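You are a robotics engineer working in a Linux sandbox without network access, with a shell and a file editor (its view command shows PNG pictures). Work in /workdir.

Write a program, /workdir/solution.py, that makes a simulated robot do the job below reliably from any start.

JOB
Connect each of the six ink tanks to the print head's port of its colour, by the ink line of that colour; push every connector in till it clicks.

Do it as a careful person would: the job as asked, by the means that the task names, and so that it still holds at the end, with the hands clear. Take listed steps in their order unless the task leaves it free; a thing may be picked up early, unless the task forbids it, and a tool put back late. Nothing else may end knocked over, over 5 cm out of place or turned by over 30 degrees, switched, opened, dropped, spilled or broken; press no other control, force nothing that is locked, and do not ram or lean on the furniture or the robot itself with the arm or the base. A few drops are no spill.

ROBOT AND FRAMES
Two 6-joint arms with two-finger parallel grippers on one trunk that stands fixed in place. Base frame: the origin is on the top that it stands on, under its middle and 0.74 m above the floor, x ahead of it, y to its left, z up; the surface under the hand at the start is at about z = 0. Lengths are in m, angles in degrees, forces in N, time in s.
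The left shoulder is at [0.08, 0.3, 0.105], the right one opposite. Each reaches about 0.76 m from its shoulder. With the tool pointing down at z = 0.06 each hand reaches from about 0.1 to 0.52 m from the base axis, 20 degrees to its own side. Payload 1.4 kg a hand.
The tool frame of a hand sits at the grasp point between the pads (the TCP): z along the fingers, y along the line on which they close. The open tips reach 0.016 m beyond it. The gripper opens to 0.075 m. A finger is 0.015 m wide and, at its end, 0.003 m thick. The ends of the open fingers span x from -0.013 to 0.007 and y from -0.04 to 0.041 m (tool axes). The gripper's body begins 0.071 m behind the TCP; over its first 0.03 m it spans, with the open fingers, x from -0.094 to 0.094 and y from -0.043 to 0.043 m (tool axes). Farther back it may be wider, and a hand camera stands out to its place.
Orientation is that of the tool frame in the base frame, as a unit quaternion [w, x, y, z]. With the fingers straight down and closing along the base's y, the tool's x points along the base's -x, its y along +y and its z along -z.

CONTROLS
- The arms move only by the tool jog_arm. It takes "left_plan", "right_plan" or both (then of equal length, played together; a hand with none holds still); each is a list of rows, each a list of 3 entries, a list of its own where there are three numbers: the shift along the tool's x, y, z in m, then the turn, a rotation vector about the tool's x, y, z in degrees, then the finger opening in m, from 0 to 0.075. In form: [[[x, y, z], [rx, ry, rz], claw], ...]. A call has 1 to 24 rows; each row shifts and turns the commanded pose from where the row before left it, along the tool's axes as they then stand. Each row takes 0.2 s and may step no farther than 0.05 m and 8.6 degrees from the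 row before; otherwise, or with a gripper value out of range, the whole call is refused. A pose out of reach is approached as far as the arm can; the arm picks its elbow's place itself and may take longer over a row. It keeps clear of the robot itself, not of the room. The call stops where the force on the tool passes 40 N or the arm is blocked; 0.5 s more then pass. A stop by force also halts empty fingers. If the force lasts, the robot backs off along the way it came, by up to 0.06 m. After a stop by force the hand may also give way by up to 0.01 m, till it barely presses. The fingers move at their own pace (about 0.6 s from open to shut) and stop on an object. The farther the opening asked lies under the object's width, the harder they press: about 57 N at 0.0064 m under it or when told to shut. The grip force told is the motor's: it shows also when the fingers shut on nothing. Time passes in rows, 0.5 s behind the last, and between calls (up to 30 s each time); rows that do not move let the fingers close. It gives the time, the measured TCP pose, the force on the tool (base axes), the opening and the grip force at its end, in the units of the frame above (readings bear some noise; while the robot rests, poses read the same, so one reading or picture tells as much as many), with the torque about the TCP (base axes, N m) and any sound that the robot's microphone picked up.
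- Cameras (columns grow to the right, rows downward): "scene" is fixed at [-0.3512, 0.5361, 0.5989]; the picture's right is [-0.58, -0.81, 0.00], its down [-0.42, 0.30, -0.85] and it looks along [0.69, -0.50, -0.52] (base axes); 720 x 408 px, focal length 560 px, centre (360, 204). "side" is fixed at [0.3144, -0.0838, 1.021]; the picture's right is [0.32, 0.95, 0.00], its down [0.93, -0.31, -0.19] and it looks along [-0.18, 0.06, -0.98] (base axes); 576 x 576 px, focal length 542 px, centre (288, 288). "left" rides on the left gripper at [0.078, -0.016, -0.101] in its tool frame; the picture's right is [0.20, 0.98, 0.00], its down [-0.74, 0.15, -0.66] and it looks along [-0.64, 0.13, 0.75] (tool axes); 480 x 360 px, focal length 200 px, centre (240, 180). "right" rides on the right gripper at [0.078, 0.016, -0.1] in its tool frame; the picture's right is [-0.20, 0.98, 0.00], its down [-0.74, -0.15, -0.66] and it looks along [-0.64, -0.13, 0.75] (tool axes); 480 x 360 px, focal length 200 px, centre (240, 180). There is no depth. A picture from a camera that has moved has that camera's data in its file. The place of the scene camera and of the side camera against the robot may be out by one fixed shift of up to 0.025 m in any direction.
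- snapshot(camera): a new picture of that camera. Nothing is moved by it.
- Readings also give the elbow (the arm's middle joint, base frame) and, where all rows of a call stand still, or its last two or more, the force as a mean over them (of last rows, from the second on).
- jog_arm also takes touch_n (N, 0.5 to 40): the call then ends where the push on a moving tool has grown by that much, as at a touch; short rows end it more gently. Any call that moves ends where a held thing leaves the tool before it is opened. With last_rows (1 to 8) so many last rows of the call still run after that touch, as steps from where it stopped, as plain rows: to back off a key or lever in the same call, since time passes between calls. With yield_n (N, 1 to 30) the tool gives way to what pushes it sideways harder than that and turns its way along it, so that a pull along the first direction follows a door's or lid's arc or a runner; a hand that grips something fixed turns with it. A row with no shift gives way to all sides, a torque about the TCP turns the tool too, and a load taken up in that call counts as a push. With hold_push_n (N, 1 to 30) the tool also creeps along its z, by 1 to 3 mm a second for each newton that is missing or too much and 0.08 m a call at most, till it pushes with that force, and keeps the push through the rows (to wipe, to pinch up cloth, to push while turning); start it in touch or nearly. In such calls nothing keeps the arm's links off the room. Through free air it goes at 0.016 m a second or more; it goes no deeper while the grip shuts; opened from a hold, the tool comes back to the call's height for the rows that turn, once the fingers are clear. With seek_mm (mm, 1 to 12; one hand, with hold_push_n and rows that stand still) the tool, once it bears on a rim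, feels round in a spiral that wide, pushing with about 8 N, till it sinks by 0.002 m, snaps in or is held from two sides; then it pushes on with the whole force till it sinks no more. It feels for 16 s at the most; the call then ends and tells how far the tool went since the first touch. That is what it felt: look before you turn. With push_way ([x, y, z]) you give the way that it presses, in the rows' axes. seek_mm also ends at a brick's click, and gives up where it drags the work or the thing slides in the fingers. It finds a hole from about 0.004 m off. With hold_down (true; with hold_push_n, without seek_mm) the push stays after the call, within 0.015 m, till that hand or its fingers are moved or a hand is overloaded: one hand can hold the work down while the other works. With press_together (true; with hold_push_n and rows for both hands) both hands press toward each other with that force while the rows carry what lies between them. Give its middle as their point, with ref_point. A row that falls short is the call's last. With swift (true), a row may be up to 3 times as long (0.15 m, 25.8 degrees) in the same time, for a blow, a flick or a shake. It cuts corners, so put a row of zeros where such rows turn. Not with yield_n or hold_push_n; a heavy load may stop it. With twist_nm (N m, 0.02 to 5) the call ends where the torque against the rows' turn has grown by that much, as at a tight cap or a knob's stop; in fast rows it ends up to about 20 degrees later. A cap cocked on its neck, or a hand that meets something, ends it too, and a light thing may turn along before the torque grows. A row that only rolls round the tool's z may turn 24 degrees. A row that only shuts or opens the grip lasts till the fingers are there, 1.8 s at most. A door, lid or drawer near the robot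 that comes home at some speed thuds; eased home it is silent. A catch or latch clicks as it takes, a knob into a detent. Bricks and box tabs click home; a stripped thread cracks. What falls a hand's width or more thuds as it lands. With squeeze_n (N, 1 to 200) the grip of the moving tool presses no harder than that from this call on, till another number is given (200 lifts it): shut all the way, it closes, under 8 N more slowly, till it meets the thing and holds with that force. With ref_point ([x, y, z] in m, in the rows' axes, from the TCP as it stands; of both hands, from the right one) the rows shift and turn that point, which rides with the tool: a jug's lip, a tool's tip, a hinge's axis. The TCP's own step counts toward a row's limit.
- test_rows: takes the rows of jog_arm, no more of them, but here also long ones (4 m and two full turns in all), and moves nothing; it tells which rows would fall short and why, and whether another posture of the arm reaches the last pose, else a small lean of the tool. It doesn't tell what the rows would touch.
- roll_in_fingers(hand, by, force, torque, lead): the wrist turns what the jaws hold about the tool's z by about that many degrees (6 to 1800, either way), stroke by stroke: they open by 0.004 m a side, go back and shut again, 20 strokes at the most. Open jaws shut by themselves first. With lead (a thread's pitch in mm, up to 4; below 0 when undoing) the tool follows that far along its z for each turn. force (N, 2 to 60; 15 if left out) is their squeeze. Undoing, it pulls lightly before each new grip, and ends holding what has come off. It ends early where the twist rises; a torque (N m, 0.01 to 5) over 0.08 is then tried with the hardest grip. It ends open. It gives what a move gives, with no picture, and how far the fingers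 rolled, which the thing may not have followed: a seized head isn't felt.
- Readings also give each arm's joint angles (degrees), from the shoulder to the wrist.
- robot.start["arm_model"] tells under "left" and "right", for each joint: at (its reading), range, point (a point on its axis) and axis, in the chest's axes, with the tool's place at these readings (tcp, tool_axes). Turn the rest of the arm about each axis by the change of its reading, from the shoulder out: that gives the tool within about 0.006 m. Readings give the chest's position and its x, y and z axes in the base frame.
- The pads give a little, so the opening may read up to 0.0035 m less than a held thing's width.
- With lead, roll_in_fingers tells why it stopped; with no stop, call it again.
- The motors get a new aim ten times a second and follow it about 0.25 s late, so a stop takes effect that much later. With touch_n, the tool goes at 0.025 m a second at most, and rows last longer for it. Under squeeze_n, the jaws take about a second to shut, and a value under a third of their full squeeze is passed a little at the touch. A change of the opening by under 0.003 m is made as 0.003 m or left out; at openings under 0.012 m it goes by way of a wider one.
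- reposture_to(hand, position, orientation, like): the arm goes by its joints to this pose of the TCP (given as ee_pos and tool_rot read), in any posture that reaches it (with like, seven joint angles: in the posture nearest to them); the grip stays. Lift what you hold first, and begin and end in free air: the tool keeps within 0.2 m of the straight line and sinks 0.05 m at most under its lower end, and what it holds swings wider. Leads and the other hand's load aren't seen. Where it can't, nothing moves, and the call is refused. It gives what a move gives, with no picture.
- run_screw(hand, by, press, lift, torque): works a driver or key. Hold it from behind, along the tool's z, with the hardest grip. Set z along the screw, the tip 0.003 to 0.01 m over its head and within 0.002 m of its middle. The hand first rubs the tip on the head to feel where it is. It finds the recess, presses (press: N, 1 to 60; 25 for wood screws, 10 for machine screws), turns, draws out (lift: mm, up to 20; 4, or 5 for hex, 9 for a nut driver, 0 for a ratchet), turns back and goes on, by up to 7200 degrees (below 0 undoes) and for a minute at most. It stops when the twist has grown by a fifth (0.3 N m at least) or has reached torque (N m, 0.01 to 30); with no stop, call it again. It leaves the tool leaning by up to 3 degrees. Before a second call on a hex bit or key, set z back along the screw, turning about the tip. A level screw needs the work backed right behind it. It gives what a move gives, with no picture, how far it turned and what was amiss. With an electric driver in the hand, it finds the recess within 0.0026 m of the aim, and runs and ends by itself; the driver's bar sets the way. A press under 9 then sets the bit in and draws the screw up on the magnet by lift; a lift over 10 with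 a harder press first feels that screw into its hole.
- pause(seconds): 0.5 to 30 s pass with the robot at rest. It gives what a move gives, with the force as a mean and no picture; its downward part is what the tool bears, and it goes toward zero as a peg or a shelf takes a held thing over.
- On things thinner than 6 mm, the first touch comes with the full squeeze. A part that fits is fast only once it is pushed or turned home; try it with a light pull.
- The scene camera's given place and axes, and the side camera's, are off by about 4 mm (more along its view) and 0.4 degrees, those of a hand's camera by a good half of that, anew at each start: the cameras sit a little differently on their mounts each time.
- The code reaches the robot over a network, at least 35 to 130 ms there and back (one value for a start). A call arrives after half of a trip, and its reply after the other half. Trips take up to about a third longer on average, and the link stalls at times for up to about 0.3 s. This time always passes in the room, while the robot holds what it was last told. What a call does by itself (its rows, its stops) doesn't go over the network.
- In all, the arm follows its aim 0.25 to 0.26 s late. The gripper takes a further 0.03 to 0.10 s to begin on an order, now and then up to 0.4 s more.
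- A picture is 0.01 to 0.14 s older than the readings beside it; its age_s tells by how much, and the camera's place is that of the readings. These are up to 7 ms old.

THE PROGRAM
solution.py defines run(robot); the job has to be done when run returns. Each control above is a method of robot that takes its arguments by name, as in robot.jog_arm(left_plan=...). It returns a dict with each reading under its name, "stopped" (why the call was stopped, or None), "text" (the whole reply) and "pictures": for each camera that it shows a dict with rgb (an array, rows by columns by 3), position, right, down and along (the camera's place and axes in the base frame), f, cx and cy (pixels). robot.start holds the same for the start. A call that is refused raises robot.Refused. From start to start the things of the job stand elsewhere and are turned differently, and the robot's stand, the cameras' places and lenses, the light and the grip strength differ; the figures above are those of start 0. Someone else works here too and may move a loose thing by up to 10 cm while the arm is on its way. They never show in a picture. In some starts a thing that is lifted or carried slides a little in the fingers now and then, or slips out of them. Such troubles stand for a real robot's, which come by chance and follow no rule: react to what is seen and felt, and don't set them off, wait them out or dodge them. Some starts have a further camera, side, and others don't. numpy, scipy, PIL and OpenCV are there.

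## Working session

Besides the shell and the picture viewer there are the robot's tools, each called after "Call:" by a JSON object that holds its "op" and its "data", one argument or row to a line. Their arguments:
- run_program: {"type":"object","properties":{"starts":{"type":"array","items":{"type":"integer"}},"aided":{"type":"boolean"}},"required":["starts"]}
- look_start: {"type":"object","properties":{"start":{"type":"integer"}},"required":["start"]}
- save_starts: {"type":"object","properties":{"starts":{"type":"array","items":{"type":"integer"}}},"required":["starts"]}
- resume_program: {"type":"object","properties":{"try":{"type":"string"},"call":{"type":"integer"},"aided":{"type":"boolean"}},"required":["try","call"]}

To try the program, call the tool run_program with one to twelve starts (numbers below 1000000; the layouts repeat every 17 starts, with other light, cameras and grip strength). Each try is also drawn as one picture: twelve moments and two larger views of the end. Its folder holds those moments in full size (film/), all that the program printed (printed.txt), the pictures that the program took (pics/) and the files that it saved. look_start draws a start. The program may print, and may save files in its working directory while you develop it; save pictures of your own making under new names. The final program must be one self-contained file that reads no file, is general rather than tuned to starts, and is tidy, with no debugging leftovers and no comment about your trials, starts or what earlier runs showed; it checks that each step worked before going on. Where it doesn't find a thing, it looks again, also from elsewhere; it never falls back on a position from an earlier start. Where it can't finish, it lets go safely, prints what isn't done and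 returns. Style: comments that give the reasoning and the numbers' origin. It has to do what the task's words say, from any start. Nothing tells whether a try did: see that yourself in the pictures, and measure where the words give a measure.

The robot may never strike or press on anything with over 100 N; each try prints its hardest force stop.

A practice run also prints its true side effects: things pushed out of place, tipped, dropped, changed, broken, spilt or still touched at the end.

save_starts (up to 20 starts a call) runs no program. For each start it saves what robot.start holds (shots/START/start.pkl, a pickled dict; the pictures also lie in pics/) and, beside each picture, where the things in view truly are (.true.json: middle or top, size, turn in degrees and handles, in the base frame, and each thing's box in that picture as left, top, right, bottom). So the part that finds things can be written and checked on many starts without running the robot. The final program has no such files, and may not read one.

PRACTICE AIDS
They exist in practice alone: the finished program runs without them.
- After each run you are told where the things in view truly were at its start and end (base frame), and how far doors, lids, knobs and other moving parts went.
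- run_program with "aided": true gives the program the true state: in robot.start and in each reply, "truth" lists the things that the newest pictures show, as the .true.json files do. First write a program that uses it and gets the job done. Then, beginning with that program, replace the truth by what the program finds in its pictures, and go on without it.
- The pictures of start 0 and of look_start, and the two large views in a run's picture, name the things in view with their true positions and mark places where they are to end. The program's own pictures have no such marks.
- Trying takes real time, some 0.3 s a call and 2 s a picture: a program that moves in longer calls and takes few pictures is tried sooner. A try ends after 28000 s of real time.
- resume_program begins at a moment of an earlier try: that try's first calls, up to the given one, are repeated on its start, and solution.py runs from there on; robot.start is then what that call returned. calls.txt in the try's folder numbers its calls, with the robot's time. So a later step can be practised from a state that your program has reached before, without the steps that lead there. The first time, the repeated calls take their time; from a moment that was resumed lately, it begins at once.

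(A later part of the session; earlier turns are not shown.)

```bash
cd /workdir && cat src/30_ports.py src/40_connectors.py src/45_table.py
```

```text
# --------------------------------------------------------------------------- seeing the ports

# Hue of each ink's colour in degrees, after white balance; black has none.
HUES = {"cyan": 201, "magenta": 331, "yellow": 49, "orange": 20, "green": 136}
COLOURS = list(HUES) + ["black"]


def hue_and_saturation(rgb):
    hsv = cv2.cvtColor(np.asarray(rgb, np.float32).reshape(-1, 1, 3), cv2.COLOR_RGB2HSV)
    return hsv[:, 0, 0].reshape(np.shape(rgb)[:-1]), hsv[:, 0, 1].reshape(np.shape(rgb)[:-1])


def colour_name(rgb):
    """The ink colour of a value that is given as a fraction of the white beside it."""
    hue, _ = hue_and_saturation(rgb)
    if np.ptp(rgb) < 0.17:
        return "black"
    return min(HUES, key=lambda name: abs((hue - HUES[name] + 180) % 360 - 180))


def bullseyes(shot):
    """Whole port marks in a picture, wherever they are: (pixel, mean width in pixels, colour).

    In the smallest of the three channels every ink colour is dark, so each mark is a dark
    ring round a light disc round a dark dot.
    """
    big = cv2.resize(shot.rgb, None, fx=2, fy=2, interpolation=cv2.INTER_CUBIC)
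    grey = big.min(2).astype(np.float32)
    white = cv2.blur(cv2.dilate(grey, np.ones((41, 41), np.uint8)), (21, 21))
    found = []
    for fraction in (0.55, 0.45, 0.68):
        dark = (grey < fraction * white).astype(np.uint8)
        outlines, tree = cv2.findContours(dark, cv2.RETR_TREE, cv2.CHAIN_APPROX_NONE)
        for outer, (_, _, child, _) in zip(outlines, tree[0] if outlines else []):
            if child < 0 or tree[0][child][2] < 0 or len(outer) < 40 or len(outlines[child]) < 16:
                continue
            middle, size, angle = cv2.fitEllipse(outer)
            inner_middle, inner_size, _ = cv2.fitEllipse(outlines[child])
            if (abs(-cv2.contourArea(outer, True) / (np.pi / 4 * np.prod(size)) - 1) > 0.03
                    or not 0.45 < np.sqrt(np.prod(inner_size) / np.prod(size)) < 0.72
                    or np.hypot(*np.subtract(middle, inner_middle)) > 0.08 * min(size)):
                continue
            pixel = (np.array(inner_middle) - 0.5) / 2
            if any(np.hypot(*(pixel - other[0])) < 4 for other in found):
                continue
            circle = level(np.arange(24) * np.pi / 12)[:, :2] * size / 2 @ about(2, np.radians(angle))[:2, :2].T
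            ring, face = (np.median(sample(big, (middle + k * circle)[None])[0], 0) for k in (0.8, 1.2))
            found.append((pixel, np.sqrt(np.prod(size)) / 2, colour_name(ring / np.maximum(face, 1))))
    return found


def find_boxes(rig, shots):
    """First places and colour order of the twelve ports; False unless all were seen."""
    marks = [(shot, *mark) for shot in shots for mark in bullseyes(shot)]
    if len(marks) < 24:
        return False
    # A mark's apparent area tells its depth, since the fronts face the robot.
    fronts = []
    for shot, pixel, width, _ in marks:
        ray = shot.rays(pixel)
        fronts.append(shot.pos[0] + ray[0] * shot.f * 2 * RING_OUT * np.sqrt(abs(ray[0])) / width)
    front = np.median(fronts)
    across = np.array([1.0, 0.0, 0.0])
    spots = np.array([shot.on_plane(pixel, front * across, across) for shot, pixel, _, _ in marks])
    # The unfitted cameras scatter a port by up to about 0.03 m; ports of one colour are much
    # farther apart. So each colour gives two heaps, one on each box.
    heaps = {}
    for colour in COLOURS:
        left = [i for i, mark in enumerate(marks) if mark[3] == colour and abs(spots[i, 2] - PORT_Z) < 0.06]
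        pair = []
        while left and len(pair) < 2:
            y = spots[left, 1]
            middle = y[np.argmax((np.abs(y[:, None] - y) < 0.025).sum(1))]
            pair.append([i for i in left if abs(spots[i, 1] - middle) < 0.045])
            left = [i for i in left if abs(spots[i, 1] - middle) > 0.08]
        if len(pair) < 2:
            return False
        for box, heap in enumerate(sorted(pair, key=lambda heap: -np.median(spots[heap, 1]))):
            heaps[box, colour] = heap
    # Each picture's own shift is taken out before the heaps are put in order.
    place = {key: np.median(spots[heap, 1]) for key, heap in heaps.items()}
    for _ in range(5):
        shift = {}
        for key, heap in heaps.items():
            for i in heap:
                shift.setdefault(id(marks[i][0]), []).append(spots[i, 1] - place[key])
        place = {key: np.median([spots[i, 1] - np.median(shift[id(marks[i][0])]) for i in heap])
                 for key, heap in heaps.items()}
    order = [sorted(COLOURS, key=lambda colour: -place[box, colour]) for box in (0, 1)]
    rows = np.array([[place[box, colour] for colour in order[box]] for box in (0, 1)])
    if np.abs(np.diff(rows) + PORT_PITCH).max() > 0.4 * PORT_PITCH:
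        return False
    rig.colours = order
    rig.boxes = np.array([[front, row.mean(), 0.0] for row in rows])
    for shot in shots:
        shot.rings = []
    for (box, colour), heap in heaps.items():
        for i in heap:
            marks[i][0].rings.append((box, order[box].index(colour), marks[i][1], np.eye(2) / 0.7))
    rig.shots = list(shots)
    rig.solve(8)
    for shot in shots:
        measure_rings(rig, shot)
    rig.solve(3)
    return True


def steepest(profiles, radii, near, sign):
    """For each radial profile, the radius and height of its best step within 3 mm of near."""
    step = sign * (profiles[:, 8:] - profiles[:, :-8])
    middle = radii[4:-4]
    step = np.where(np.abs(middle - near) < 0.003, np.maximum(step, 0), 0)
    weight = np.maximum(step - 0.6 * step.max(1, keepdims=True), 0)
    return (weight * middle).sum(1) / (weight.sum(1) + 1e-9), step.max(1)


def ring_offset(shot, grey, middle, axes):
    """Where a ring lies in its face against this guess, from whatever part of its two edges shows.

    Returns the offset and its information matrix, or None.
    """
    spokes = level(np.arange(48) * np.pi / 24)[:, :2]
    radii = np.arange(0.003, 0.0181, 0.00025)
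    pixels = shot.project(middle + (spokes @ axes)[:, None] * radii[:, None])
    profiles = sample(grey, pixels)
    seen = shot.inside(pixels).all(1)
    if seen.sum() < 16:
        return None
    white = np.percentile(profiles[seen, -4], 80)
    ring = profiles[:, np.searchsorted(radii, (RING_IN + RING_OUT) / 2)]
    rows, misses = [], []
    for near, sign in ((RING_OUT, 1), (RING_IN, -1)):
        radius, height = steepest(profiles, radii, near, sign)
        good = seen & (height > 0.25 * white) & (ring < 0.6 * white)
        rows.append(spokes[good])
        misses.append(radius[good] - near)
    rows, misses = np.vstack(rows), np.concatenate(misses)
    if len(rows) < 30:
        return None
    grid = np.mgrid[-8:9, -8:9].reshape(2, -1).T * 0.0003
    offset = grid[np.argmax((np.abs(grid @ rows.T - misses) < 0.0005).sum(1))]
    for _ in range(3):
        fits = np.abs(rows @ offset - misses) < 0.0006
        if fits.sum() < 30:
            return None
        offset = np.linalg.lstsq(rows[fits], misses[fits], rcond=None)[0]
    return offset, rows[fits].T @ rows[fits] / 48


def measure_rings(rig, shot, play=PLAY):
    """Measure the rings that a picture shows, hidden in part or not, and place it by them."""
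    grey = shot.rgb.min(2).astype(np.float32)
    shift = np.zeros(2)
    for _ in range(2):
        shot.rings = []
        for box in (0, 1):
            axes = np.array([level(rig.boxes[box, 2] + np.pi / 2), UP])
            for slot in range(6):
                port = rig.port(box, slot)
                facing = unit(port - shot.pos) @ rig.inward(box)
                depth = shot.depth(port)
                if depth < 0.04 or facing < 0.35 or depth > 0.45 * facing or not shot.inside(shot.project(port)):
                    continue
                found = ring_offset(shot, grey, port, axes)
                if found is not None:
                    offset, information = found
                    to_face = np.linalg.inv(shot.slope(port) @ axes.T)
                    scale = shot.f / depth
                    # A whole ring is good to about 0.2 pixels.
                    weight = np.linalg.cholesky(information + 1e-6 * np.eye(2)).T @ to_face * scale * facing / 0.2
                    shot.rings.append((box, slot, shot.project(port + offset @ axes), weight))
        rig.settle(shot, play)
# --------------------------------------------------------------------------- seeing the connectors

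# A connector is about round. Its parts from the hose to the tip, each as pairs of (place along
# the axis from the body's middle, radius) in mm; measured in close pictures.
INK, WHITE = 1, 2
PARTS = [(INK, [(-33, 2.0), (-24, 2.0)]), (WHITE, [(-24, 3.0), (-15, 3.4)]),
         (INK, [(-15, 5.0), (-12, 7.6), (13, 7.6), (15, 5.8)]), (WHITE, [(15, 3.4), (25, 3.4), (28.5, 1.8)])]
TIP, SPIGOT = 0.0285, 0.0135  # from the body's middle to the tip; the part that goes into a port
COLLAR_END = 0.024            # from the body's middle to where the hose begins
LYING_Z = 0.0075              # height of a lying connector's axis
CIRCLE = level(np.arange(16) * np.pi / 8)
RIMS = [np.concatenate([CIRCLE * radius + UP * along for along, radius in part]) / 1000 for _, part in PARTS]


def outline(shot, middle, axis, part):
    """The pixels of one part's rims; their hull is what the picture shows of it."""
    across = unit(np.cross(axis, UP + [1e-3, 0, 0]))
    return shot.project(middle + RIMS[part] @ np.array([across, np.cross(axis, across), axis]))


def ramp(values, low, high):
    return np.clip((values - low) / (high - low), 0, 1)


class TableView:
    """A picture sorted into ink colours and white, judged against the grey of the table."""

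    def __init__(self, rig, shot):
        self.shot = shot
        height, width = shot.rgb.shape[:2]
        rays = shot.rays(np.stack(np.meshgrid(np.arange(width), np.arange(height)), -1))
        self.depth = (shot.pos[2] - LYING_Z) / np.maximum(-rays[..., 2], 1e-3)
        self.spots = shot.pos + rays * self.depth[..., None]
        self.clear = self.beside_fingers()
        self.on_table = (self.clear & (rig.before_fronts(self.spots) > 0) & (self.spots[..., 0] > 0)
                         & (np.abs(self.spots[..., 1]) < 0.7) & (self.depth < 0.5))
        bare = self.on_table & (rig.before_fronts(self.spots) > 0.05)
        grey = np.median(shot.rgb[bare if bare.sum() > 2000 else self.clear], 0)
        relative = (shot.rgb / np.maximum(grey, 1)).astype(np.float32)
        self.hue, self.saturation = hue_and_saturation(relative)
        # The hand's soft shadow is divided out, by the bare table's brightness round each pixel.
        light = relative.mean(2)
        plain = ((self.saturation < 0.15) & (np.abs(light - 0.92) < 0.28) & self.clear).astype(np.float32)
        shade = (cv2.blur(light * plain, (41, 41)) + 0.02) / (cv2.blur(plain, (41, 41)) + 0.02)
        self.relative = relative / shade[..., None]
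        self.white = ramp(self.relative.min(2), 1.0, 1.4)
        self.inks = {colour: self.ink(colour) for colour in COLOURS}

    def other_ink(self, colour):
        return np.max([ink for other, ink in self.inks.items() if other != colour], 0)

    def evidence(self, colour):
        """For and against this ink and white, by pixel; another line's hose may hide either."""
        unhidden = 1 - 0.8 * self.other_ink(colour) * (1 - self.inks[colour])
        return [(self.inks[colour] - 0.5 * unhidden) * self.clear, (self.white - 0.35 * unhidden) * self.clear]

    def beside_fingers(self):
        """Pixels that the hand's own fingers and body leave free."""
        shot = self.shot
        free = np.ones(shot.rgb.shape[:2], np.uint8)
        for side in (1, -1):
            corners = (FINGER_CORNERS + [0, shot.opening / 2, 0]) * [1, side, 1]
            cv2.fillConvexPoly(free, cv2.convexHull(shot.project(shot.from_tool(corners)).astype(np.int32)), 0)
        free[int(0.68 * len(free)):] = 0
        return cv2.erode(free, np.ones((5, 5), np.uint8)) > 0

    def ink(self, colour):
        """From 0 to 1: how much each pixel shows this ink's colour."""
        brightest = self.relative.max(2)
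        if colour == "black":
            return ramp(brightest, 0.9, 0.55) * ramp(brightest * self.saturation, 0.3, 0.18)
        off = np.abs((self.hue - HUES[colour] + 180) % 360 - 180)
        tolerance = 14 if colour in ("orange", "yellow") else 30
        full = 0.5 if colour == "green" else 0.65
        return ramp(self.saturation, 0.12, full) * ramp(off, tolerance + 4, tolerance - 4) * ramp(brightest, 0.25, 0.45)


FINGER_CORNERS = np.array([[0.007, 0, 0.016], [-0.013, 0, 0.016], [0.007, 0.003, 0.016], [0.004, 0.012, -0.02],
                           [0.004, 0.036, -0.06], [0.004, 0, -0.06], [-0.09, 0, -0.06], [-0.09, 0.036, -0.06]])


class Matcher:
    """Scores connector poses against evidence for ink and for white in a window of a picture."""

    def __init__(self, shot, evidence, middle):
        self.shot = shot
        reach = 0.05 * shot.f / max(shot.depth(middle), 0.05)
        self.zoom = np.clip(90 / reach, 1, 4)
        self.corner = shot.project(middle) - reach
        size = int(2 * reach * self.zoom)
        grid = np.stack(np.meshgrid(np.arange(size), np.arange(size)), -1) / self.zoom + self.corner
        self.evidence = [sample(layer.astype(np.float32), grid) for layer in evidence]

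    def draw(self, middle, axis):
        labels = np.zeros(self.evidence[0].shape, np.uint8)
        eye = (self.shot.pos - middle) @ axis * 1000
        for i in np.argsort([-np.abs(np.clip(eye, part[0][0], part[-1][0]) - eye) for _, part in PARTS]):
            pixels = (outline(self.shot, middle, axis, i) - self.corner) * self.zoom
            hull = cv2.convexHull(np.round(np.clip(pixels, -2000, 2000) * 16).astype(np.int32))
            cv2.fillConvexPoly(labels, hull, PARTS[i][0], cv2.LINE_8, 4)
        return labels

    def sums(self, middle, axis):
        """For ink and for white: the evidence inside the drawn connector, and the area, in pixels."""
        labels = self.draw(middle, axis)
        masks = [labels == label for label in (INK, WHITE)]
        return np.array([[layer[mask].sum(), mask.sum()] for layer, mask in zip(self.evidence, masks)]) / self.zoom**2

    def score(self, middle, axis):
        return self.sums(middle, axis)[:, 0].sum()


def climb(score, start, steps, halvings=3):
    """Pattern search: the values near start with the highest score."""
    best, top, steps = np.array(start, float), score(np.array(start, float)), np.array(steps, float)
    for _ in range(halvings + 1):
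        for _ in range(8):
            before = top
            for move in np.vstack([steps, -steps]):
                tried = score(best + move)
                if tried > top:
                    best, top = best + move, tried
            if top == before:
                break
        steps = steps / 2
    return best, top


class Sighting:
    """A lying connector as one picture shows it."""

    def __init__(self, shot, colour, middle, heading, fit, lead):
        self.shot, self.colour, self.middle, self.heading = shot, colour, middle, heading
        self.fit = fit    # share of the drawn ink and white that the picture bears out
        self.lead = lead  # by how much it fits better than the other way round


def fit_lying(view, colour, spot, heading=None):
    """The best-fitting lying connector near a spot, at about the given heading or at any."""
    shot = view.shot
    matcher = Matcher(shot, view.evidence(colour), spot)

    def score(values):
        return matcher.score(np.r_[values[:2], LYING_Z], level(values[2]))

    def refine(xy, heading):
        along, across = level(heading)[:2], level(heading + np.pi / 2)[:2]
        return climb(score, np.r_[xy, heading], [[*0.004 * along, 0], [*0.002 * across, 0], [0, 0, 0.16]])

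    def hose_behind(values):
        """The share of ink along the best of several ways that the hose may leave the collar."""
        collar = np.r_[values[:2], LYING_Z - 0.002] - COLLAR_END * level(values[2])
        ways = level(values[2] + np.radians(np.arange(-30, 31, 6)))
        points = collar - ways[:, None] * np.arange(0.004, 0.03, 0.002)[:, None]
        return sample(view.inks[colour], shot.project(points)).mean(1).max()

    fixed = heading is not None
    if not fixed:
        heading = max(np.arange(12) * np.pi / 6, key=lambda angle: score(np.r_[spot[:2], angle]))
    best, top = refine(spot[:2], heading)
    lead = 0.0
    if not fixed:
        turned, turned_top = refine(best[:2] - 0.004 * level(best[2])[:2], best[2] + np.pi)
        area = max(matcher.sums(np.r_[best[:2], LYING_Z], level(best[2]))[0, 1], 1)
        lead = (top - turned_top) / area + 0.15 * (hose_behind(best) - hose_behind(turned))
        best = best if lead > 0 else turned
    middle = np.r_[best[:2], LYING_Z]
    sums, areas = matcher.sums(middle, level(best[2])).T
    return Sighting(shot, colour, middle, wrap(best[2]), sums / np.maximum(areas, 1) + [0.5, 0.35], abs(lead))


def sightings(view, colours=COLOURS):
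    """Every lying connector of these colours in a picture."""
    found = []
    for colour in colours:
        solid = ((view.inks[colour] > 0.5) & view.clear).astype(np.uint8)
        bridged = cv2.morphologyEx(solid, cv2.MORPH_CLOSE, cv2.getStructuringElement(cv2.MORPH_ELLIPSE, (13, 13)))
        solid |= bridged & cv2.dilate((view.other_ink(colour) > 0.5).astype(np.uint8), np.ones((3, 3), np.uint8))
        # Only a connector's body is as thick as this; a hose has under a third of its radius.
        radius = (cv2.distanceTransform(solid, cv2.DIST_L2, 5) - 0.5) * view.depth / view.shot.f
        count, blobs = cv2.connectedComponents(((radius > 0.0045) & view.on_table).astype(np.uint8))
        for blob in range(1, count):
            inside = blobs == blob
            spots = view.spots[inside]
            if radius[inside].max() < 0.013 and np.ptp(spots, axis=0).max() < 0.08:
                found.append(fit_lying(view, colour, spots.mean(0)))
    return found


COLLAR, BODY = 1, 2


def rim_points(pixels, count):
    """Evenly spaced points round the hull of some pixels, with their outward normals."""
    hull = cv2.convexHull(pixels.astype(np.float32))[:, 0]
    hull = np.vstack([hull, hull[:1]])
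    way = np.r_[0, np.cumsum(np.linalg.norm(np.diff(hull, axis=0), axis=1))]
    places = np.linspace(0, way[-1], count, endpoint=False)
    points = np.stack([np.interp(places, way, hull[:, i]) for i in (0, 1)], -1)
    along = unit(np.roll(points, -1, 0) - np.roll(points, 1, 0))
    return points, np.stack([along[:, 1], -along[:, 0]], -1)


def fit_held(shot, middle, axis, spread):
    """Refine a held connector's middle and axis (tool axes) by the edges of its collar and body.

    The camera sees it nearly from behind, often in deep shade, so this goes by contrasts and
    not by levels. spread says how far it may be off: sideways, up, along (m) and in pitch (rad).
    Also returns the collar's contrast, which is near 0 where there is none.
    """
    zoom = 3
    corner = np.round(shot.project(shot.from_tool(middle))).astype(int) - 45
    patch = cv2.getRectSubPix(shot.rgb, (91, 91), tuple(corner + 45.0)).astype(np.float32)
    patch = np.maximum(cv2.resize(patch, None, fx=zoom, fy=zoom, interpolation=cv2.INTER_CUBIC), 0) + 12
    layers = np.dstack([np.sqrt(patch.min(2) / 100), np.ptp(patch, axis=2) / patch.max(2)]).astype(np.float32)
    side = np.array([0.0, 1.0, 0.0])
    up = np.cross(axis, side)

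    def pose(values):
        return middle + values[:3] @ [side, up, axis], axis * np.cos(values[3]) + up * np.sin(values[3])

    def steps(values, part, count, shifts):
        at, way = pose(values)
        points, normals = rim_points(outline(shot, shot.from_tool(at), shot.tool_rot @ way, part), count)
        points = points + shifts[:, None] - corner + 0.5
        return sample(layers, (points + normals) * zoom - 0.5) - sample(layers, (points - normals) * zoom - 0.5)

    def contrasts(values, shifts=np.zeros((1, 2))):
        collar = np.tanh(-steps(values, COLLAR, 24, shifts)[..., 0] / 0.35).clip(0)
        body = steps(values, BODY, 64, shifts)
        return collar.mean(1), np.tanh(np.maximum(body[..., 0], -body[..., 1]) / 0.35).clip(0).mean(1)

    def belief(values):
        return -0.012 * ((values / spread) ** 2).sum(-1)

    grid = np.mgrid[-14:15, -14:15].reshape(2, -1).T * 0.0005
    trials = np.c_[grid, np.zeros((len(grid), 2))]
    shifts = shot.project(shot.from_tool(middle - 0.018 * axis + grid @ [side, up]))
    first = trials[np.argmax(sum(contrasts(np.zeros(4), shifts - shifts[len(grid) // 2])) + belief(trials))]
    # Each search step leaves the collar where it is in the picture, or moves it straight.
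    toward = unit(middle - 0.018 * axis - shot.arm.camera_in_tool()[0]) @ np.array([side, up, axis]).T
    moves = [[0.0006, 0, 0, 0], [0, 0.0006, 0, 0], [*0.003 * toward, 0], [0, 0.018 * 0.04, 0, 0.04]]
    best, _ = climb(lambda values: sum(contrasts(values))[0] + belief(values), first, moves)
    return *pose(best), contrasts(best)[0][0]
# --------------------------------------------------------------------------- what lies on the table

CELL = 0.002
CELLS = np.stack(np.meshgrid(np.arange(0.0, 0.46, CELL), np.arange(-0.72, 0.72, CELL), [0.002], indexing="ij"), -1)[:, :, 0]
TRAY = 0.04  # a flat tray with a dark rim reaches this far from the boxes' fronts


def disc(radius):
    return cv2.getStructuringElement(cv2.MORPH_ELLIPSE, (2 * radius + 1,) * 2)


class Table:
    """The newest knowledge of the lines: which ends are in, where the others lie, and a map of hoses."""

    def __init__(self, rig):
        self.rig = rig
        self.plugged = set()  # (box, colour)
        self.loose = []       # sightings, the newest last
        self.hoses = {colour: np.zeros(CELLS.shape[:2], np.uint8) for colour in COLOURS}

    def slot(self, box, colour):
        return self.rig.colours[box].index(colour)

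    def seat(self, box, colour, along=0.0):
        """A point on the axis of a connector that is home in its port, counted from its middle."""
        return self.rig.port(box, self.slot(box, colour)) + (SPIGOT - TIP + along) * self.rig.inward(box)

    def open_boxes(self, colour):
        return [box for box in (0, 1) if (box, colour) not in self.plugged]

    def anchor(self, colour):
        """Where the hose leaves the line's plugged end, if it has one."""
        return next((self.seat(box, colour, -COLLAR_END) for box in (0, 1) if (box, colour) in self.plugged), None)

    def ends(self, colour):
        """The line's known free ends, from left to right like the boxes."""
        return sorted((seen for seen in self.loose if seen.colour == colour), key=lambda seen: -seen.middle[1])

    def known(self, colour):
        return len(self.ends(colour)) == len(self.open_boxes(colour))

    def forget(self, colour, near=None):
        """Drop a line's sightings; with near, only those of the end there, as its two ends lie far apart."""
        self.loose = [old for old in self.loose
                      if old.colour != colour or (near is not None and np.linalg.norm(old.middle - near) > 0.15)]

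    def add(self, seen):
        self.forget(seen.colour, seen.middle)
        self.loose.append(seen)
        for old in [old for old in self.loose if old.colour == seen.colour][::-1][len(self.open_boxes(seen.colour)):]:
            self.loose.remove(old)

    def credible(self, seen):
        shot = seen.shot
        pixel = shot.project(seen.middle)
        plugged = [shot.project(self.seat(*end)) for end in self.plugged if end[1] == seen.colour]
        return (seen.fit[0] > 0.66 and seen.fit[1] > 0.38 and seen.lead > 0.04 and shot.inside(pixel, 12)
                and self.rig.before_fronts(seen.middle) > 0.025
                and all(np.linalg.norm(pixel - other) > 0.015 * shot.f / shot.depth(seen.middle) for other in plugged))

    def note(self, shot):
        """Take in what a picture shows."""
        measure_rings(self.rig, shot)
        view = TableView(self.rig, shot)
        found = sightings(view, [colour for colour in COLOURS if self.open_boxes(colour)])
        keep(shot, 'table', found=[(s.colour, s.middle, s.heading, s.fit, s.lead, self.credible(s)) for s in found])  #dev
        for seen in sorted(found, key=lambda seen: seen.fit.sum()):
            if self.credible(seen):
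                self.add(seen)
        # Only steep rays are mapped: along flat ones a hose in the air would land far off.
        pixels = shot.project(CELLS)
        fresh = ((sample(view.on_table.astype(np.float32), pixels) > 0.99) & (shot.depth(CELLS) > 0.03)
                 & (unit(shot.pos - CELLS)[..., 2] > 0.6) & (self.rig.before_fronts(CELLS) > TRAY))
        for colour, hoses in self.hoses.items():
            # Shadows pass for black at a glance, but they aren't as dark as a hose.
            ink = view.inks[colour] * (view.relative.max(2) < 0.55 if colour == "black" else 1)
            shown = (sample(ink.astype(np.float32), pixels) > 0.4).astype(np.uint8)
            thick = cv2.dilate(cv2.morphologyEx(shown, cv2.MORPH_OPEN, disc(2)), disc(2))
            hoses[fresh] = (shown > thick)[fresh]
        return view

    def hose_gaps(self, colour):
        """A function that tells how far points lie from the hoses of the other lines."""
        others = np.max([hoses for other, hoses in self.hoses.items() if other != colour], 0)
        gaps = cv2.distanceTransform(1 - others, cv2.DIST_L2, 5) * CELL
        return lambda points: sample(gaps, ((points - CELLS[0, 0]) / CELL)[..., 1::-1], 1.0)

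    def hose_spots(self, colour):
        """Points and headings of the straight bits of a line's hose."""
        points = CELLS[self.hoses[colour] > 0]
        spots = []
        for point in points[::3]:
            near = points[np.linalg.norm(points - point, axis=1) < 0.018]
            if len(near) > 12:
                spread, ways = np.linalg.eigh(np.cov(near[:, :2].T))
                if spread[1] > 0.009**2 and spread[0] < 0.0022**2:
                    spots.append([*near.mean(0), heading_of(ways[:, 1])])
        spots = np.reshape(spots, (-1, 4))
        return spots[:, :3], spots[:, 3]

    def obstacles(self, but=None):
        """Points on the axes of all connectors but one."""
        points = [seen.middle + along * level(seen.heading) for seen in self.loose if seen is not but for along in (-0.01, 0.01)]
        return np.array(points + [self.seat(*end, along) for end in self.plugged for along in (0.0, -0.02)] + [UP])
```

```bash
cd /workdir && cat src/50_motion.py src/60_plan.py
```

```text
# --------------------------------------------------------------------------- moving a hand

# Balls that cover a hand, in tool axes: x, y, z, radius. The fingers' come in mirrored pairs
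# and move outward with the opening.
FINGER_BALLS = np.array([[-0.003, 0.001, 0.008, 0.008], [-0.012, 0.004, -0.020, 0.016], [-0.048, 0.012, -0.046, 0.014],
                         [-0.086, 0.016, -0.068, 0.015], [-0.005, 0.014, -0.062, 0.018]])
BODY_BALLS = np.array([[-0.044, 0.0, -0.108, 0.052], [-0.044, 0.0, -0.166, 0.045], [0.025, 0.0, -0.110, 0.015]])
CAMERA_RADIUS, LINK_RADIUS, POST_RADIUS = 0.02, 0.042, 0.05
BOX_TOP = 0.21  # over the tanks and the bottles


class Hand:
    """Moves one arm. Poses here are true ones; the reading errors are put in and taken out."""

    def __init__(self, cell, name):
        self.cell, self.name, self.side = cell, name, SIDE[name]
        self.arm = cell.rig.arms[name]
        self.chain = self.arm.chain
        self.opening = cell.reply[name + "_width"]
        self.rest = np.array([0.20, self.side * 0.50, 0.18]), tool_rot(self.side * np.radians(45), np.radians(10))
        self.rest_balls = self.balls(self.chain.joints(*self.rest), 0.075)

    def reading(self, key):
        return self.cell.reply[f"{self.name}_{key}"]

    def read_q(self):
        return self.chain.joints(*read_pose(self.cell.reply, self.name))

    def q(self):
        return self.arm.true_joints(self.read_q())

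    def pose(self):
        return self.chain.pose(self.q())

    def look(self):
        reply = self.cell.robot.snapshot(camera=self.name)
        note_truth(reply)  #dev
        return Shot(self.arm, reply["pictures"][self.name], self.reading("width"))

    # ---- room

    def balls(self, q, opening):
        """Centres and radii of the balls round the hand (first) and round the two long links."""
        points, _, pos, rot = self.chain.links(q)
        fingers = FINGER_BALLS + [0, opening / 2, 0, 0]
        local = np.vstack([fingers, fingers * [1, -1, 1, 1], BODY_BALLS, np.r_[self.arm.mount_pos, CAMERA_RADIUS]])
        hand = pos[..., None, :] + local[:, :3] @ np.swapaxes(rot, -1, -2)
        share = np.linspace(0, 1, 5)[:, None]
        links = [points[..., i:i + 1, :] * (1 - share) + points[..., i + 1:i + 2, :] * share for i in (2, 1)]
        return np.concatenate([hand] + links, -2), np.r_[local[:, 3], np.full(10, LINK_RADIUS)]

    def room(self, q, opening, floor=True):
        """The least gap to the boxes, the robot and (with floor) whatever lies on the table."""
        centres, radii = self.balls(q, opening)
        ahead = self.cell.rig.before_fronts(centres)
        gaps = np.maximum(ahead, centres[..., 2] - BOX_TOP)
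        gaps = np.minimum(gaps, np.hypot(centres[..., 0], centres[..., 1]) - POST_RADIUS)
        if floor:  # loose connectors are 0.015 m high, plugged ones and their hoses 0.048 m
            gaps = np.minimum(gaps, centres[..., 2] - np.where(ahead < 0.09, 0.045, 0.015))
        others, other_radii = self.cell.other(self).rest_balls  # only one arm works at a time
        apart = np.linalg.norm(centres[..., None, :] - others, axis=-1) - other_radii
        gaps = np.minimum(gaps, apart.min(-1) - 0.01) - radii
        hand, own = centres[..., :-10, :], centres[..., -5:, :].copy()
        own = np.concatenate([own, np.broadcast_to(self.chain.base + 0.035 * UP, own[..., :1, :].shape)], -2)
        apart = np.linalg.norm(hand[..., None, :] - own[..., None, :, :], axis=-1).min(-1)
        return np.minimum(gaps.min(-1), (apart - POST_RADIUS - radii[:-10]).min(-1))

    def can_stand(self, pos, rot, opening, gap=0.005, floor=True):
        """Whether poses leave this gap, and of each joint's range a degree per millimetre of it."""
        q = self.chain.joints(pos, rot)
        return (self.chain.slack(q) > np.radians(1000 * gap)) & (self.room(q, opening, floor) > gap)

    # ---- motion

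    def jog(self, rows, **options):
        """Send rows, a call's worth at a time; returns why it stopped, or None."""
        for first in range(0, len(rows), 24):
            self.cell.reply = self.cell.robot.jog_arm(**{self.name + "_plan": rows[first:first + 24]}, **options)
            if self.cell.reply["stopped"] and not options: log('   STOP', self.cell.reply["stopped"][:120], extras(self.cell.reply))  #dev
            if self.cell.reply["stopped"]:
                break
        return self.cell.reply["stopped"]

    def rows(self, poses, step=0.04):
        """Rows that lead the command through these poses, counted from the first of them."""
        rows = []
        for (pos, rot), (next_pos, next_rot) in zip(poses, poses[1:]):
            swing = rotvec_of(rot.T @ next_rot)
            count = int(np.ceil(max(np.linalg.norm(next_pos - pos) / step, np.degrees(np.linalg.norm(swing)) / 8, 1)))
            for i in range(count):
                shift = (rot @ turn(swing * i / count)).T @ (next_pos - pos) / count
                rows.append([shift.tolist(), np.degrees(swing / count).tolist(), float(self.opening)])
        return rows

    def follow(self, true_qs, step=0.04, **options):
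        poses = [self.chain.pose(self.arm.read_joints(q)) for q in true_qs]
        return self.jog(self.rows([read_pose(self.cell.reply, self.name)] + poses, step), **options)

    def line(self, pos, rot, step=0.03, **options):
        """Straight to a pose close by; the caller knows that the way is free."""
        return self.follow([self.chain.joints(pos, rot)], step, **options)

    def miss(self, pos, rot):
        """How far the hand is from a pose; a degree counts as half a millimetre."""
        at, turned = self.pose()
        return np.linalg.norm(at - pos) + np.degrees(np.linalg.norm(rotvec_of(turned.T @ rot))) * 0.0005

    def at_work(self):
        return self.miss(*self.rest) > 0.03

    def settle(self, pos, rot, within=0.0015, tries=3):
        """Friction leaves the arm a millimetre or two short; ask for the rest again."""
        for _ in range(tries):
            if self.miss(pos, rot) < within or self.line(pos, rot):
                break

    def grip(self, opening, **options):
        self.opening = opening
        self.jog([[[0, 0, 0], [0, 0, 0], float(opening)]], **options)

    def route(self, goal, allowed=None):
        """Joint angles along a free way to the goal: direct, or by one or two turning points."""
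        start = self.q()
        opening = max(self.opening, self.reading("width"))
        least = min(0.012, self.room(start, opening) - 0.002, self.room(goal, opening) - 0.002)

        def leg(a, b):
            qs = np.linspace(a, b, int(np.abs(b - a).max() / np.radians(4)) + 2)
            free = (self.room(qs, opening) > least).all()
            return list(qs[1:]) if free and (allowed is None or allowed(self.chain.pose(qs)[0])) else None

        def backed_off(q):
            pos, rot = self.chain.pose(q)
            qs = self.chain.joints(pos + [[-0.02, 0, 0.02], [-0.05, 0, 0.03], [0, 0, 0.06], [-0.08, 0, 0.08]], rot)
            return [[q] for q in qs[self.chain.slack(qs) > 0]]

        middle = (start + goal) / 2
        tucked = [[np.r_[middle[0], np.radians([lean, 105 - lean, 60]), middle[4:]]] for lean in (0, -25)]
        ways = [a + b for a in [[]] + backed_off(start) for b in [[]] + backed_off(goal)]
        ways += [a + via + b for via in tucked for a in [[]] + backed_off(start) for b in [[]] + backed_off(goal)]
        ways = [[start] + way + [goal] for way in ways]
        for way in sorted(ways, key=lambda way: np.abs(np.diff(way, axis=0)).max(1).sum() + 0.1 * len(way)):
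            path = []
            for a, b in zip(way, way[1:]):
                part = leg(a, b)
                if part is None:
                    break
                path += part
            else:
                return path
        return None

    def travel(self, pos, rot, allowed=None, step=0.04):
        """Go to a pose in free air; False where there is no way or the arm was stopped."""
        other = self.cell.other(self)
        if other.at_work() and not other.go(*other.rest):
            return False
        return self.go(pos, rot, allowed, step)

    def go(self, pos, rot, allowed=None, step=0.04):
        goal = self.chain.joints(pos, rot)
        path = self.route(goal, allowed) if self.chain.slack(goal) > 0 else None
        if path is None or self.follow(path, step):
            log('   go failed', self.name, pos, np.degrees(yaw_tilt(rot)).round(), path is None, self.cell.reply['stopped'])  #dev
            return False
        # The soft wrist falls short by about 0.005 m for each newton that a caught hose pulls with.
        if self.miss(pos, rot) > 0.015: log('   go miss %.1f' % (self.miss(pos, rot) * 1e3), self.reading('ft_force'))  #dev
        if self.miss(pos, rot) > 0.04:
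            return False
        self.settle(pos, rot, 0.004, 2)
        return True


class Cell:
    """The robot with its two hands and what it knows of the ports."""

    def __init__(self, robot):
        self.robot, self.reply = robot, robot.start
        self.rig = Rig(robot.start)
        self.hands = {name: Hand(self, name) for name in SIDE}

    def other(self, hand):
        return self.hands["right" if hand.name == "left" else "left"]
# --------------------------------------------------------------------------- choosing moves

# At a port the fingers must lean forward by 42 degrees or more, or their wings meet the tanks;
# past 50 degrees the camera meets the table at the pick-up.
PLUG_TILT = np.radians(43)
HOVER = 0.06         # height over a grasp from which it is looked at and begun
HOSE_LENGTH = 0.455  # from collar to collar; measured in pictures
HOSE_REACH = 0.43    # the rest is kept as slack

# For each purpose of a grasp: the fingertips' height over the table, the pads' place along the
# connector, and what the opening may read when shut (the pads give by a millimetre).
#   plug: low and behind the middle, so that it holds firmly and the fingertips stop short of the box;
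#         a wider reading means that a hose is caught beside the 0.015 m body
#   move: over the 0.004 m hoses that may lie beside it
#   hose: down on the table
PURPOSES = {"plug": (0.003, -0.006, (0.0115, 0.0151)), "move": (0.005, 0.0, (0.0115, 0.0175)),
            "hose": (-0.001, 0.0, (0.0008, 0.009))}


class Grasp:
    """One way to take hold of something that lies on the table: the hand's turn against it, and its tilt."""

    def __init__(self, hand, purpose, twist=0.0, tilt=PLUG_TILT):
        self.hand, self.purpose, self.twist, self.tilt = hand, purpose, twist, tilt
        self.height, self.along, self.widths = PURPOSES[purpose]
        self.opening = 0.028 + 0.02 * abs(np.sin(twist))

    def shut(self):
        """Shut fingers have turned the thing into line with them."""
        return Grasp(self.hand, self.purpose, np.pi * round(self.twist / np.pi), self.tilt)

    def holds(self):
        return self.widths[0] < self.hand.reading("width") < self.widths[1]

    def pose(self, middle, heading):
        """The tool pose for things that lie at these middles and headings.

        The fingers' ends lie 0.016 m beyond the TCP and span -0.013 to 0.007 m in its x; that
        gives their lowest corner, and the middle of what they cover lies 0.003 to 0.006 m
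        ahead of the TCP.
        """
        heading = np.asarray(heading)
        below = 0.016 * np.cos(self.tilt) + max(0.007 * np.sin(self.tilt), -0.013 * np.sin(self.tilt))
        pos = middle + self.along * level(heading) - (0.003 + 0.003 * self.tilt / PLUG_TILT) * level(heading + self.twist)
        return pos * [1, 1, 0] + (self.height + below) * UP, tool_rot(heading + self.twist, self.tilt)

    def possible(self, middle, heading, gap=0.004):
        pos, rot = self.pose(middle, heading)
        return (self.hand.can_stand(pos, rot, self.opening, gap, floor=False)
                & self.hand.can_stand(pos + HOVER * UP, rot, self.opening, gap))

    def crowding(self, middle, heading, obstacles):
        """A cost for coming close to other connectors."""
        centres, radii = self.hand.balls(self.hand.chain.joints(*self.pose(middle, heading)), self.opening)
        apart = np.linalg.norm(centres[..., :-10, None, :] - obstacles, axis=-1).min(-1)
        return 8 * ramp((apart - radii[:-10]).min(-1) - LYING_Z, 0.006, -0.002)


def hands_for(cell, box, slot):
    """The hands that can plug at this port, the nearer one first."""
    port, inward = cell.rig.port(box, slot), cell.rig.inward(box)
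    places = port + np.outer([-0.026, -0.07], inward) + np.outer([0.011, 0.045], UP)
    rot = tool_rot(heading_of(inward), PLUG_TILT)
    able = [hand for hand in cell.hands.values() if hand.chain.slack(hand.chain.joints(places, rot)).min() > np.radians(6)]
    return sorted(able, key=lambda hand: abs(hand.chain.base[1] - port[1]))


def patch(middle, heading, alongs, asides):
    """A grid of points round things that lie at these middles and headings."""
    alongs, asides = (np.ravel(values)[:, None] for values in np.meshgrid(alongs, asides))
    heading = np.asarray(heading)[..., None]
    return middle[..., None, :] + alongs * level(heading) + asides * level(heading + np.pi / 2)


class End:
    """A free end of a line, and the ways to get it into its port.

    Costs are in rough units of trouble: laying a connector down anew counts about 3.
    """

    def __init__(self, cell, table, seen, box):
        self.cell, self.table, self.seen, self.box = cell, table, seen, box
        self.colour = seen.colour
        self.hands = hands_for(cell, box, table.slot(box, self.colour))
        self.obstacles, self.hose_gaps = table.obstacles(seen), table.hose_gaps(self.colour)
        self.anchor = table.anchor(self.colour)
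        self.far_end = self.anchor
        if self.anchor is None:
            other = table.ends(self.colour)[1 - box]
            self.far_end = other.middle - COLLAR_END * level(other.heading)

    def tangle(self, middle, heading):
        """From 0 to 1: whether other hoses lie on a connector or where the fingers close on it."""
        points = patch(middle, heading, np.arange(-0.02, 0.021, 0.005), np.arange(-0.014, 0.015, 0.007))
        return ramp(self.hose_gaps(points.reshape(-1, *points.shape[-2:])).min(-1), 0.005, 0.001).reshape(np.shape(heading))

    def disturbance(self):
        """A cost for what plugging this end now does to its own line and to the other free connectors."""
        rig, middle = self.cell.rig, self.seen.middle
        collar, out = self.table.seat(self.box, self.colour, -COLLAR_END), -rig.inward(self.box)
        span = np.linalg.norm(collar - self.far_end)
        # Of two free ends the one that pulls the hose along goes first; a pushed hose swings about.
        cost = 3 * rig.before_fronts(middle) + (0.5 + 30 * max(0.38 - span, 0) if self.anchor is None else 0.0)
        # The plugged hose bows out about like this cubic curve.
        bow = 0.56 * np.sqrt(max(HOSE_LENGTH**2 - span**2, 0.01)) * out
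        t = np.linspace(0, 1, 40)[:, None]
        curve = (collar + (self.far_end - collar) * t**2 * (3 - 2 * t)
                 + 3 * t * (1 - t) * bow * (1 - t if self.anchor is None else 1))
        swept = np.array([middle, collar, middle + 0.25 * unit(self.far_end - middle)], np.float32)[:, :2].copy()
        for other in self.table.loose:
            if other.colour != self.colour:
                covered = ramp(np.linalg.norm((curve - other.middle)[:, :2], axis=1).min(), 0.04, 0.015)
                cost += 2 * max(covered, ramp(cv2.pointPolygonTest(swept, tuple(other.middle[:2]), True), -0.01, 0.0))
        return cost

    def plugging_grasps(self):
        """(cost, grasp) of each way to take the connector so that it can be plugged in at once."""
        at = self.seen.middle, self.seen.heading
        grasps = [(rank + abs(twist) / 10, Grasp(hand, "plug", np.radians(twist)))
                  for rank, hand in enumerate(self.hands) for twist in (0, 8, -8, 16, -16, 24, -24)]
        return [(cost + 4 * self.tangle(*at) + grasp.crowding(*at, self.obstacles), grasp)
                for cost, grasp in grasps if grasp.possible(*at)]

    def landings(self, middle, heading):
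        """Costs, middles and headings of the best places to lay the connector, from where it is now."""
        grid = np.mgrid[0.16:0.38:0.02, -0.24:0.25:0.03, -90:91:15].reshape(3, -1)
        middles = np.c_[grid[0], middle[1] + grid[1], np.full(grid.shape[1], LYING_Z)]
        headings = np.radians(grid[2])
        swing = wrap(headings - heading)
        span = np.linalg.norm(middles - COLLAR_END * level(headings) - self.far_end, axis=-1)
        pushed = np.maximum(np.linalg.norm(middle - COLLAR_END * level(heading) - self.far_end) - 0.03 - span, 0)
        costs = (1.5 * np.abs(swing) + 8 * np.linalg.norm(middles - middle, axis=-1) + 12 * pushed
                 + 6 * ramp(np.linalg.norm(middles[:, None] - self.obstacles, axis=-1).min(-1), 0.06, 0.025)
                 + 4 * self.tangle(middles, headings) + 2 * ramp(self.hose_gaps(middles[None])[0], 0.035, 0.02))
        fine = self.cell.rig.before_fronts(middles + TIP * level(headings)) > 0.06
        fine &= (span < HOSE_REACH) | (self.anchor is None)
        middles, headings, swing, costs = middles[fine], headings[fine], swing[fine], costs[fine]
        # The stiff hose turns a connector back by up to a third of its turn once it is let go.
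        after = np.full(len(costs), np.inf)
        for rank, hand in enumerate(self.hands):
            grasp = Grasp(hand, "plug")
            fits = grasp.possible(middles, headings) & grasp.possible(middles, headings - swing / 3)
            after = np.minimum(after, np.where(fits, rank + grasp.crowding(middles, headings, self.obstacles), np.inf))
        best = np.argsort(costs + after)[:min(300, np.isfinite(after).sum())]
        return (costs + after)[best], middles[best], headings[best]

    def best_landing(self, held, landings):
        """(cost, middle, heading) of the best landing for a hand that holds the connector like this, or None."""
        costs, *places = landings
        fits = held.possible(*places) if len(costs) else False
        if not np.any(fits):
            return None
        costs = np.where(fits, costs + held.crowding(*places, self.obstacles), np.inf)
        return costs.min(), *(values[np.argmin(costs)] for values in places)

    def moving_grasps(self):
        """(cost, grasp, (middle, heading)) of each way to lay the connector where a plugging grasp fits."""
        at = self.seen.middle, self.seen.heading
        landings, found = self.landings(*at), []
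        for hand in self.cell.hands.values():
            for twist in (0, 180, 15, -15, 165, -165):
                for tilt in (0, 20, 40, -15):
                    grasp = Grasp(hand, "move", np.radians(twist), np.radians(tilt))
                    landing = grasp.possible(*at) and self.best_landing(grasp.shut(), landings)
                    if landing:
                        cost = 2 + (twist % 180 != 0) * 1.5 + abs(tilt) / 60 + (hand not in self.hands[:1]) * 0.5
                        found.append((cost + landing[0] + self.tangle(*at) + grasp.crowding(*at, self.obstacles), grasp, landing[1:]))
        return found


def hose_pull(cell, table, colour, lost):
    """(grasp, point, heading, shift) for pulling a line's end into the open by its hose, or None.

    lost is where that end lies, if known; else it is taken to be the far end of what shows of the hose.
    """
    points, headings = table.hose_spots(colour)
    if not len(points):
        return None
    anchor = table.anchor(colour)
    if lost is None:
        known = [seen.middle for seen in table.ends(colour)] + [points.mean(0)] if anchor is None else [anchor]
        lost = points[np.argmax(np.linalg.norm(points - known[0], axis=1))]
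    # The pull leads to the middle of the open table, and keeps the hose to a plugged end slack.
    fronts, middle = cell.rig.boxes[:, 0].min(), cell.rig.boxes[:, 1].mean()
    shifts = 0.11 * unit(np.array([fronts - 0.22, np.clip(lost[1], middle - 0.15, middle + 0.15), lost[2]]) - lost)
    away = np.linalg.norm(points - lost, axis=1)
    costs = 25 * np.abs(away - 0.06) + 3 * ramp(table.hose_gaps(colour)(points[None])[0], 0.022, 0.01)
    if anchor is not None:
        spans = np.linalg.norm(points + shifts - anchor, axis=1)
        costs[spans > np.maximum(np.linalg.norm(points - anchor, axis=1), HOSE_REACH - 0.04 - away)] = np.inf
    best = (np.inf, None)
    for hand in cell.hands.values():
        for twist in (0, np.pi):
            for tilt in (0, 20, 40, -15):
                grasp = Grasp(hand, "hose", twist, np.radians(tilt))
                fits = grasp.possible(points, headings) & grasp.possible(points + shifts, headings)
                total = np.where(fits, costs + abs(tilt) / 40 + grasp.crowding(points, headings, table.obstacles()), np.inf)
                i = np.argmin(total)
                best = min(best, (total[i], (grasp, points[i], headings[i], shifts)), key=lambda option: option[0])
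    return best[1]
```

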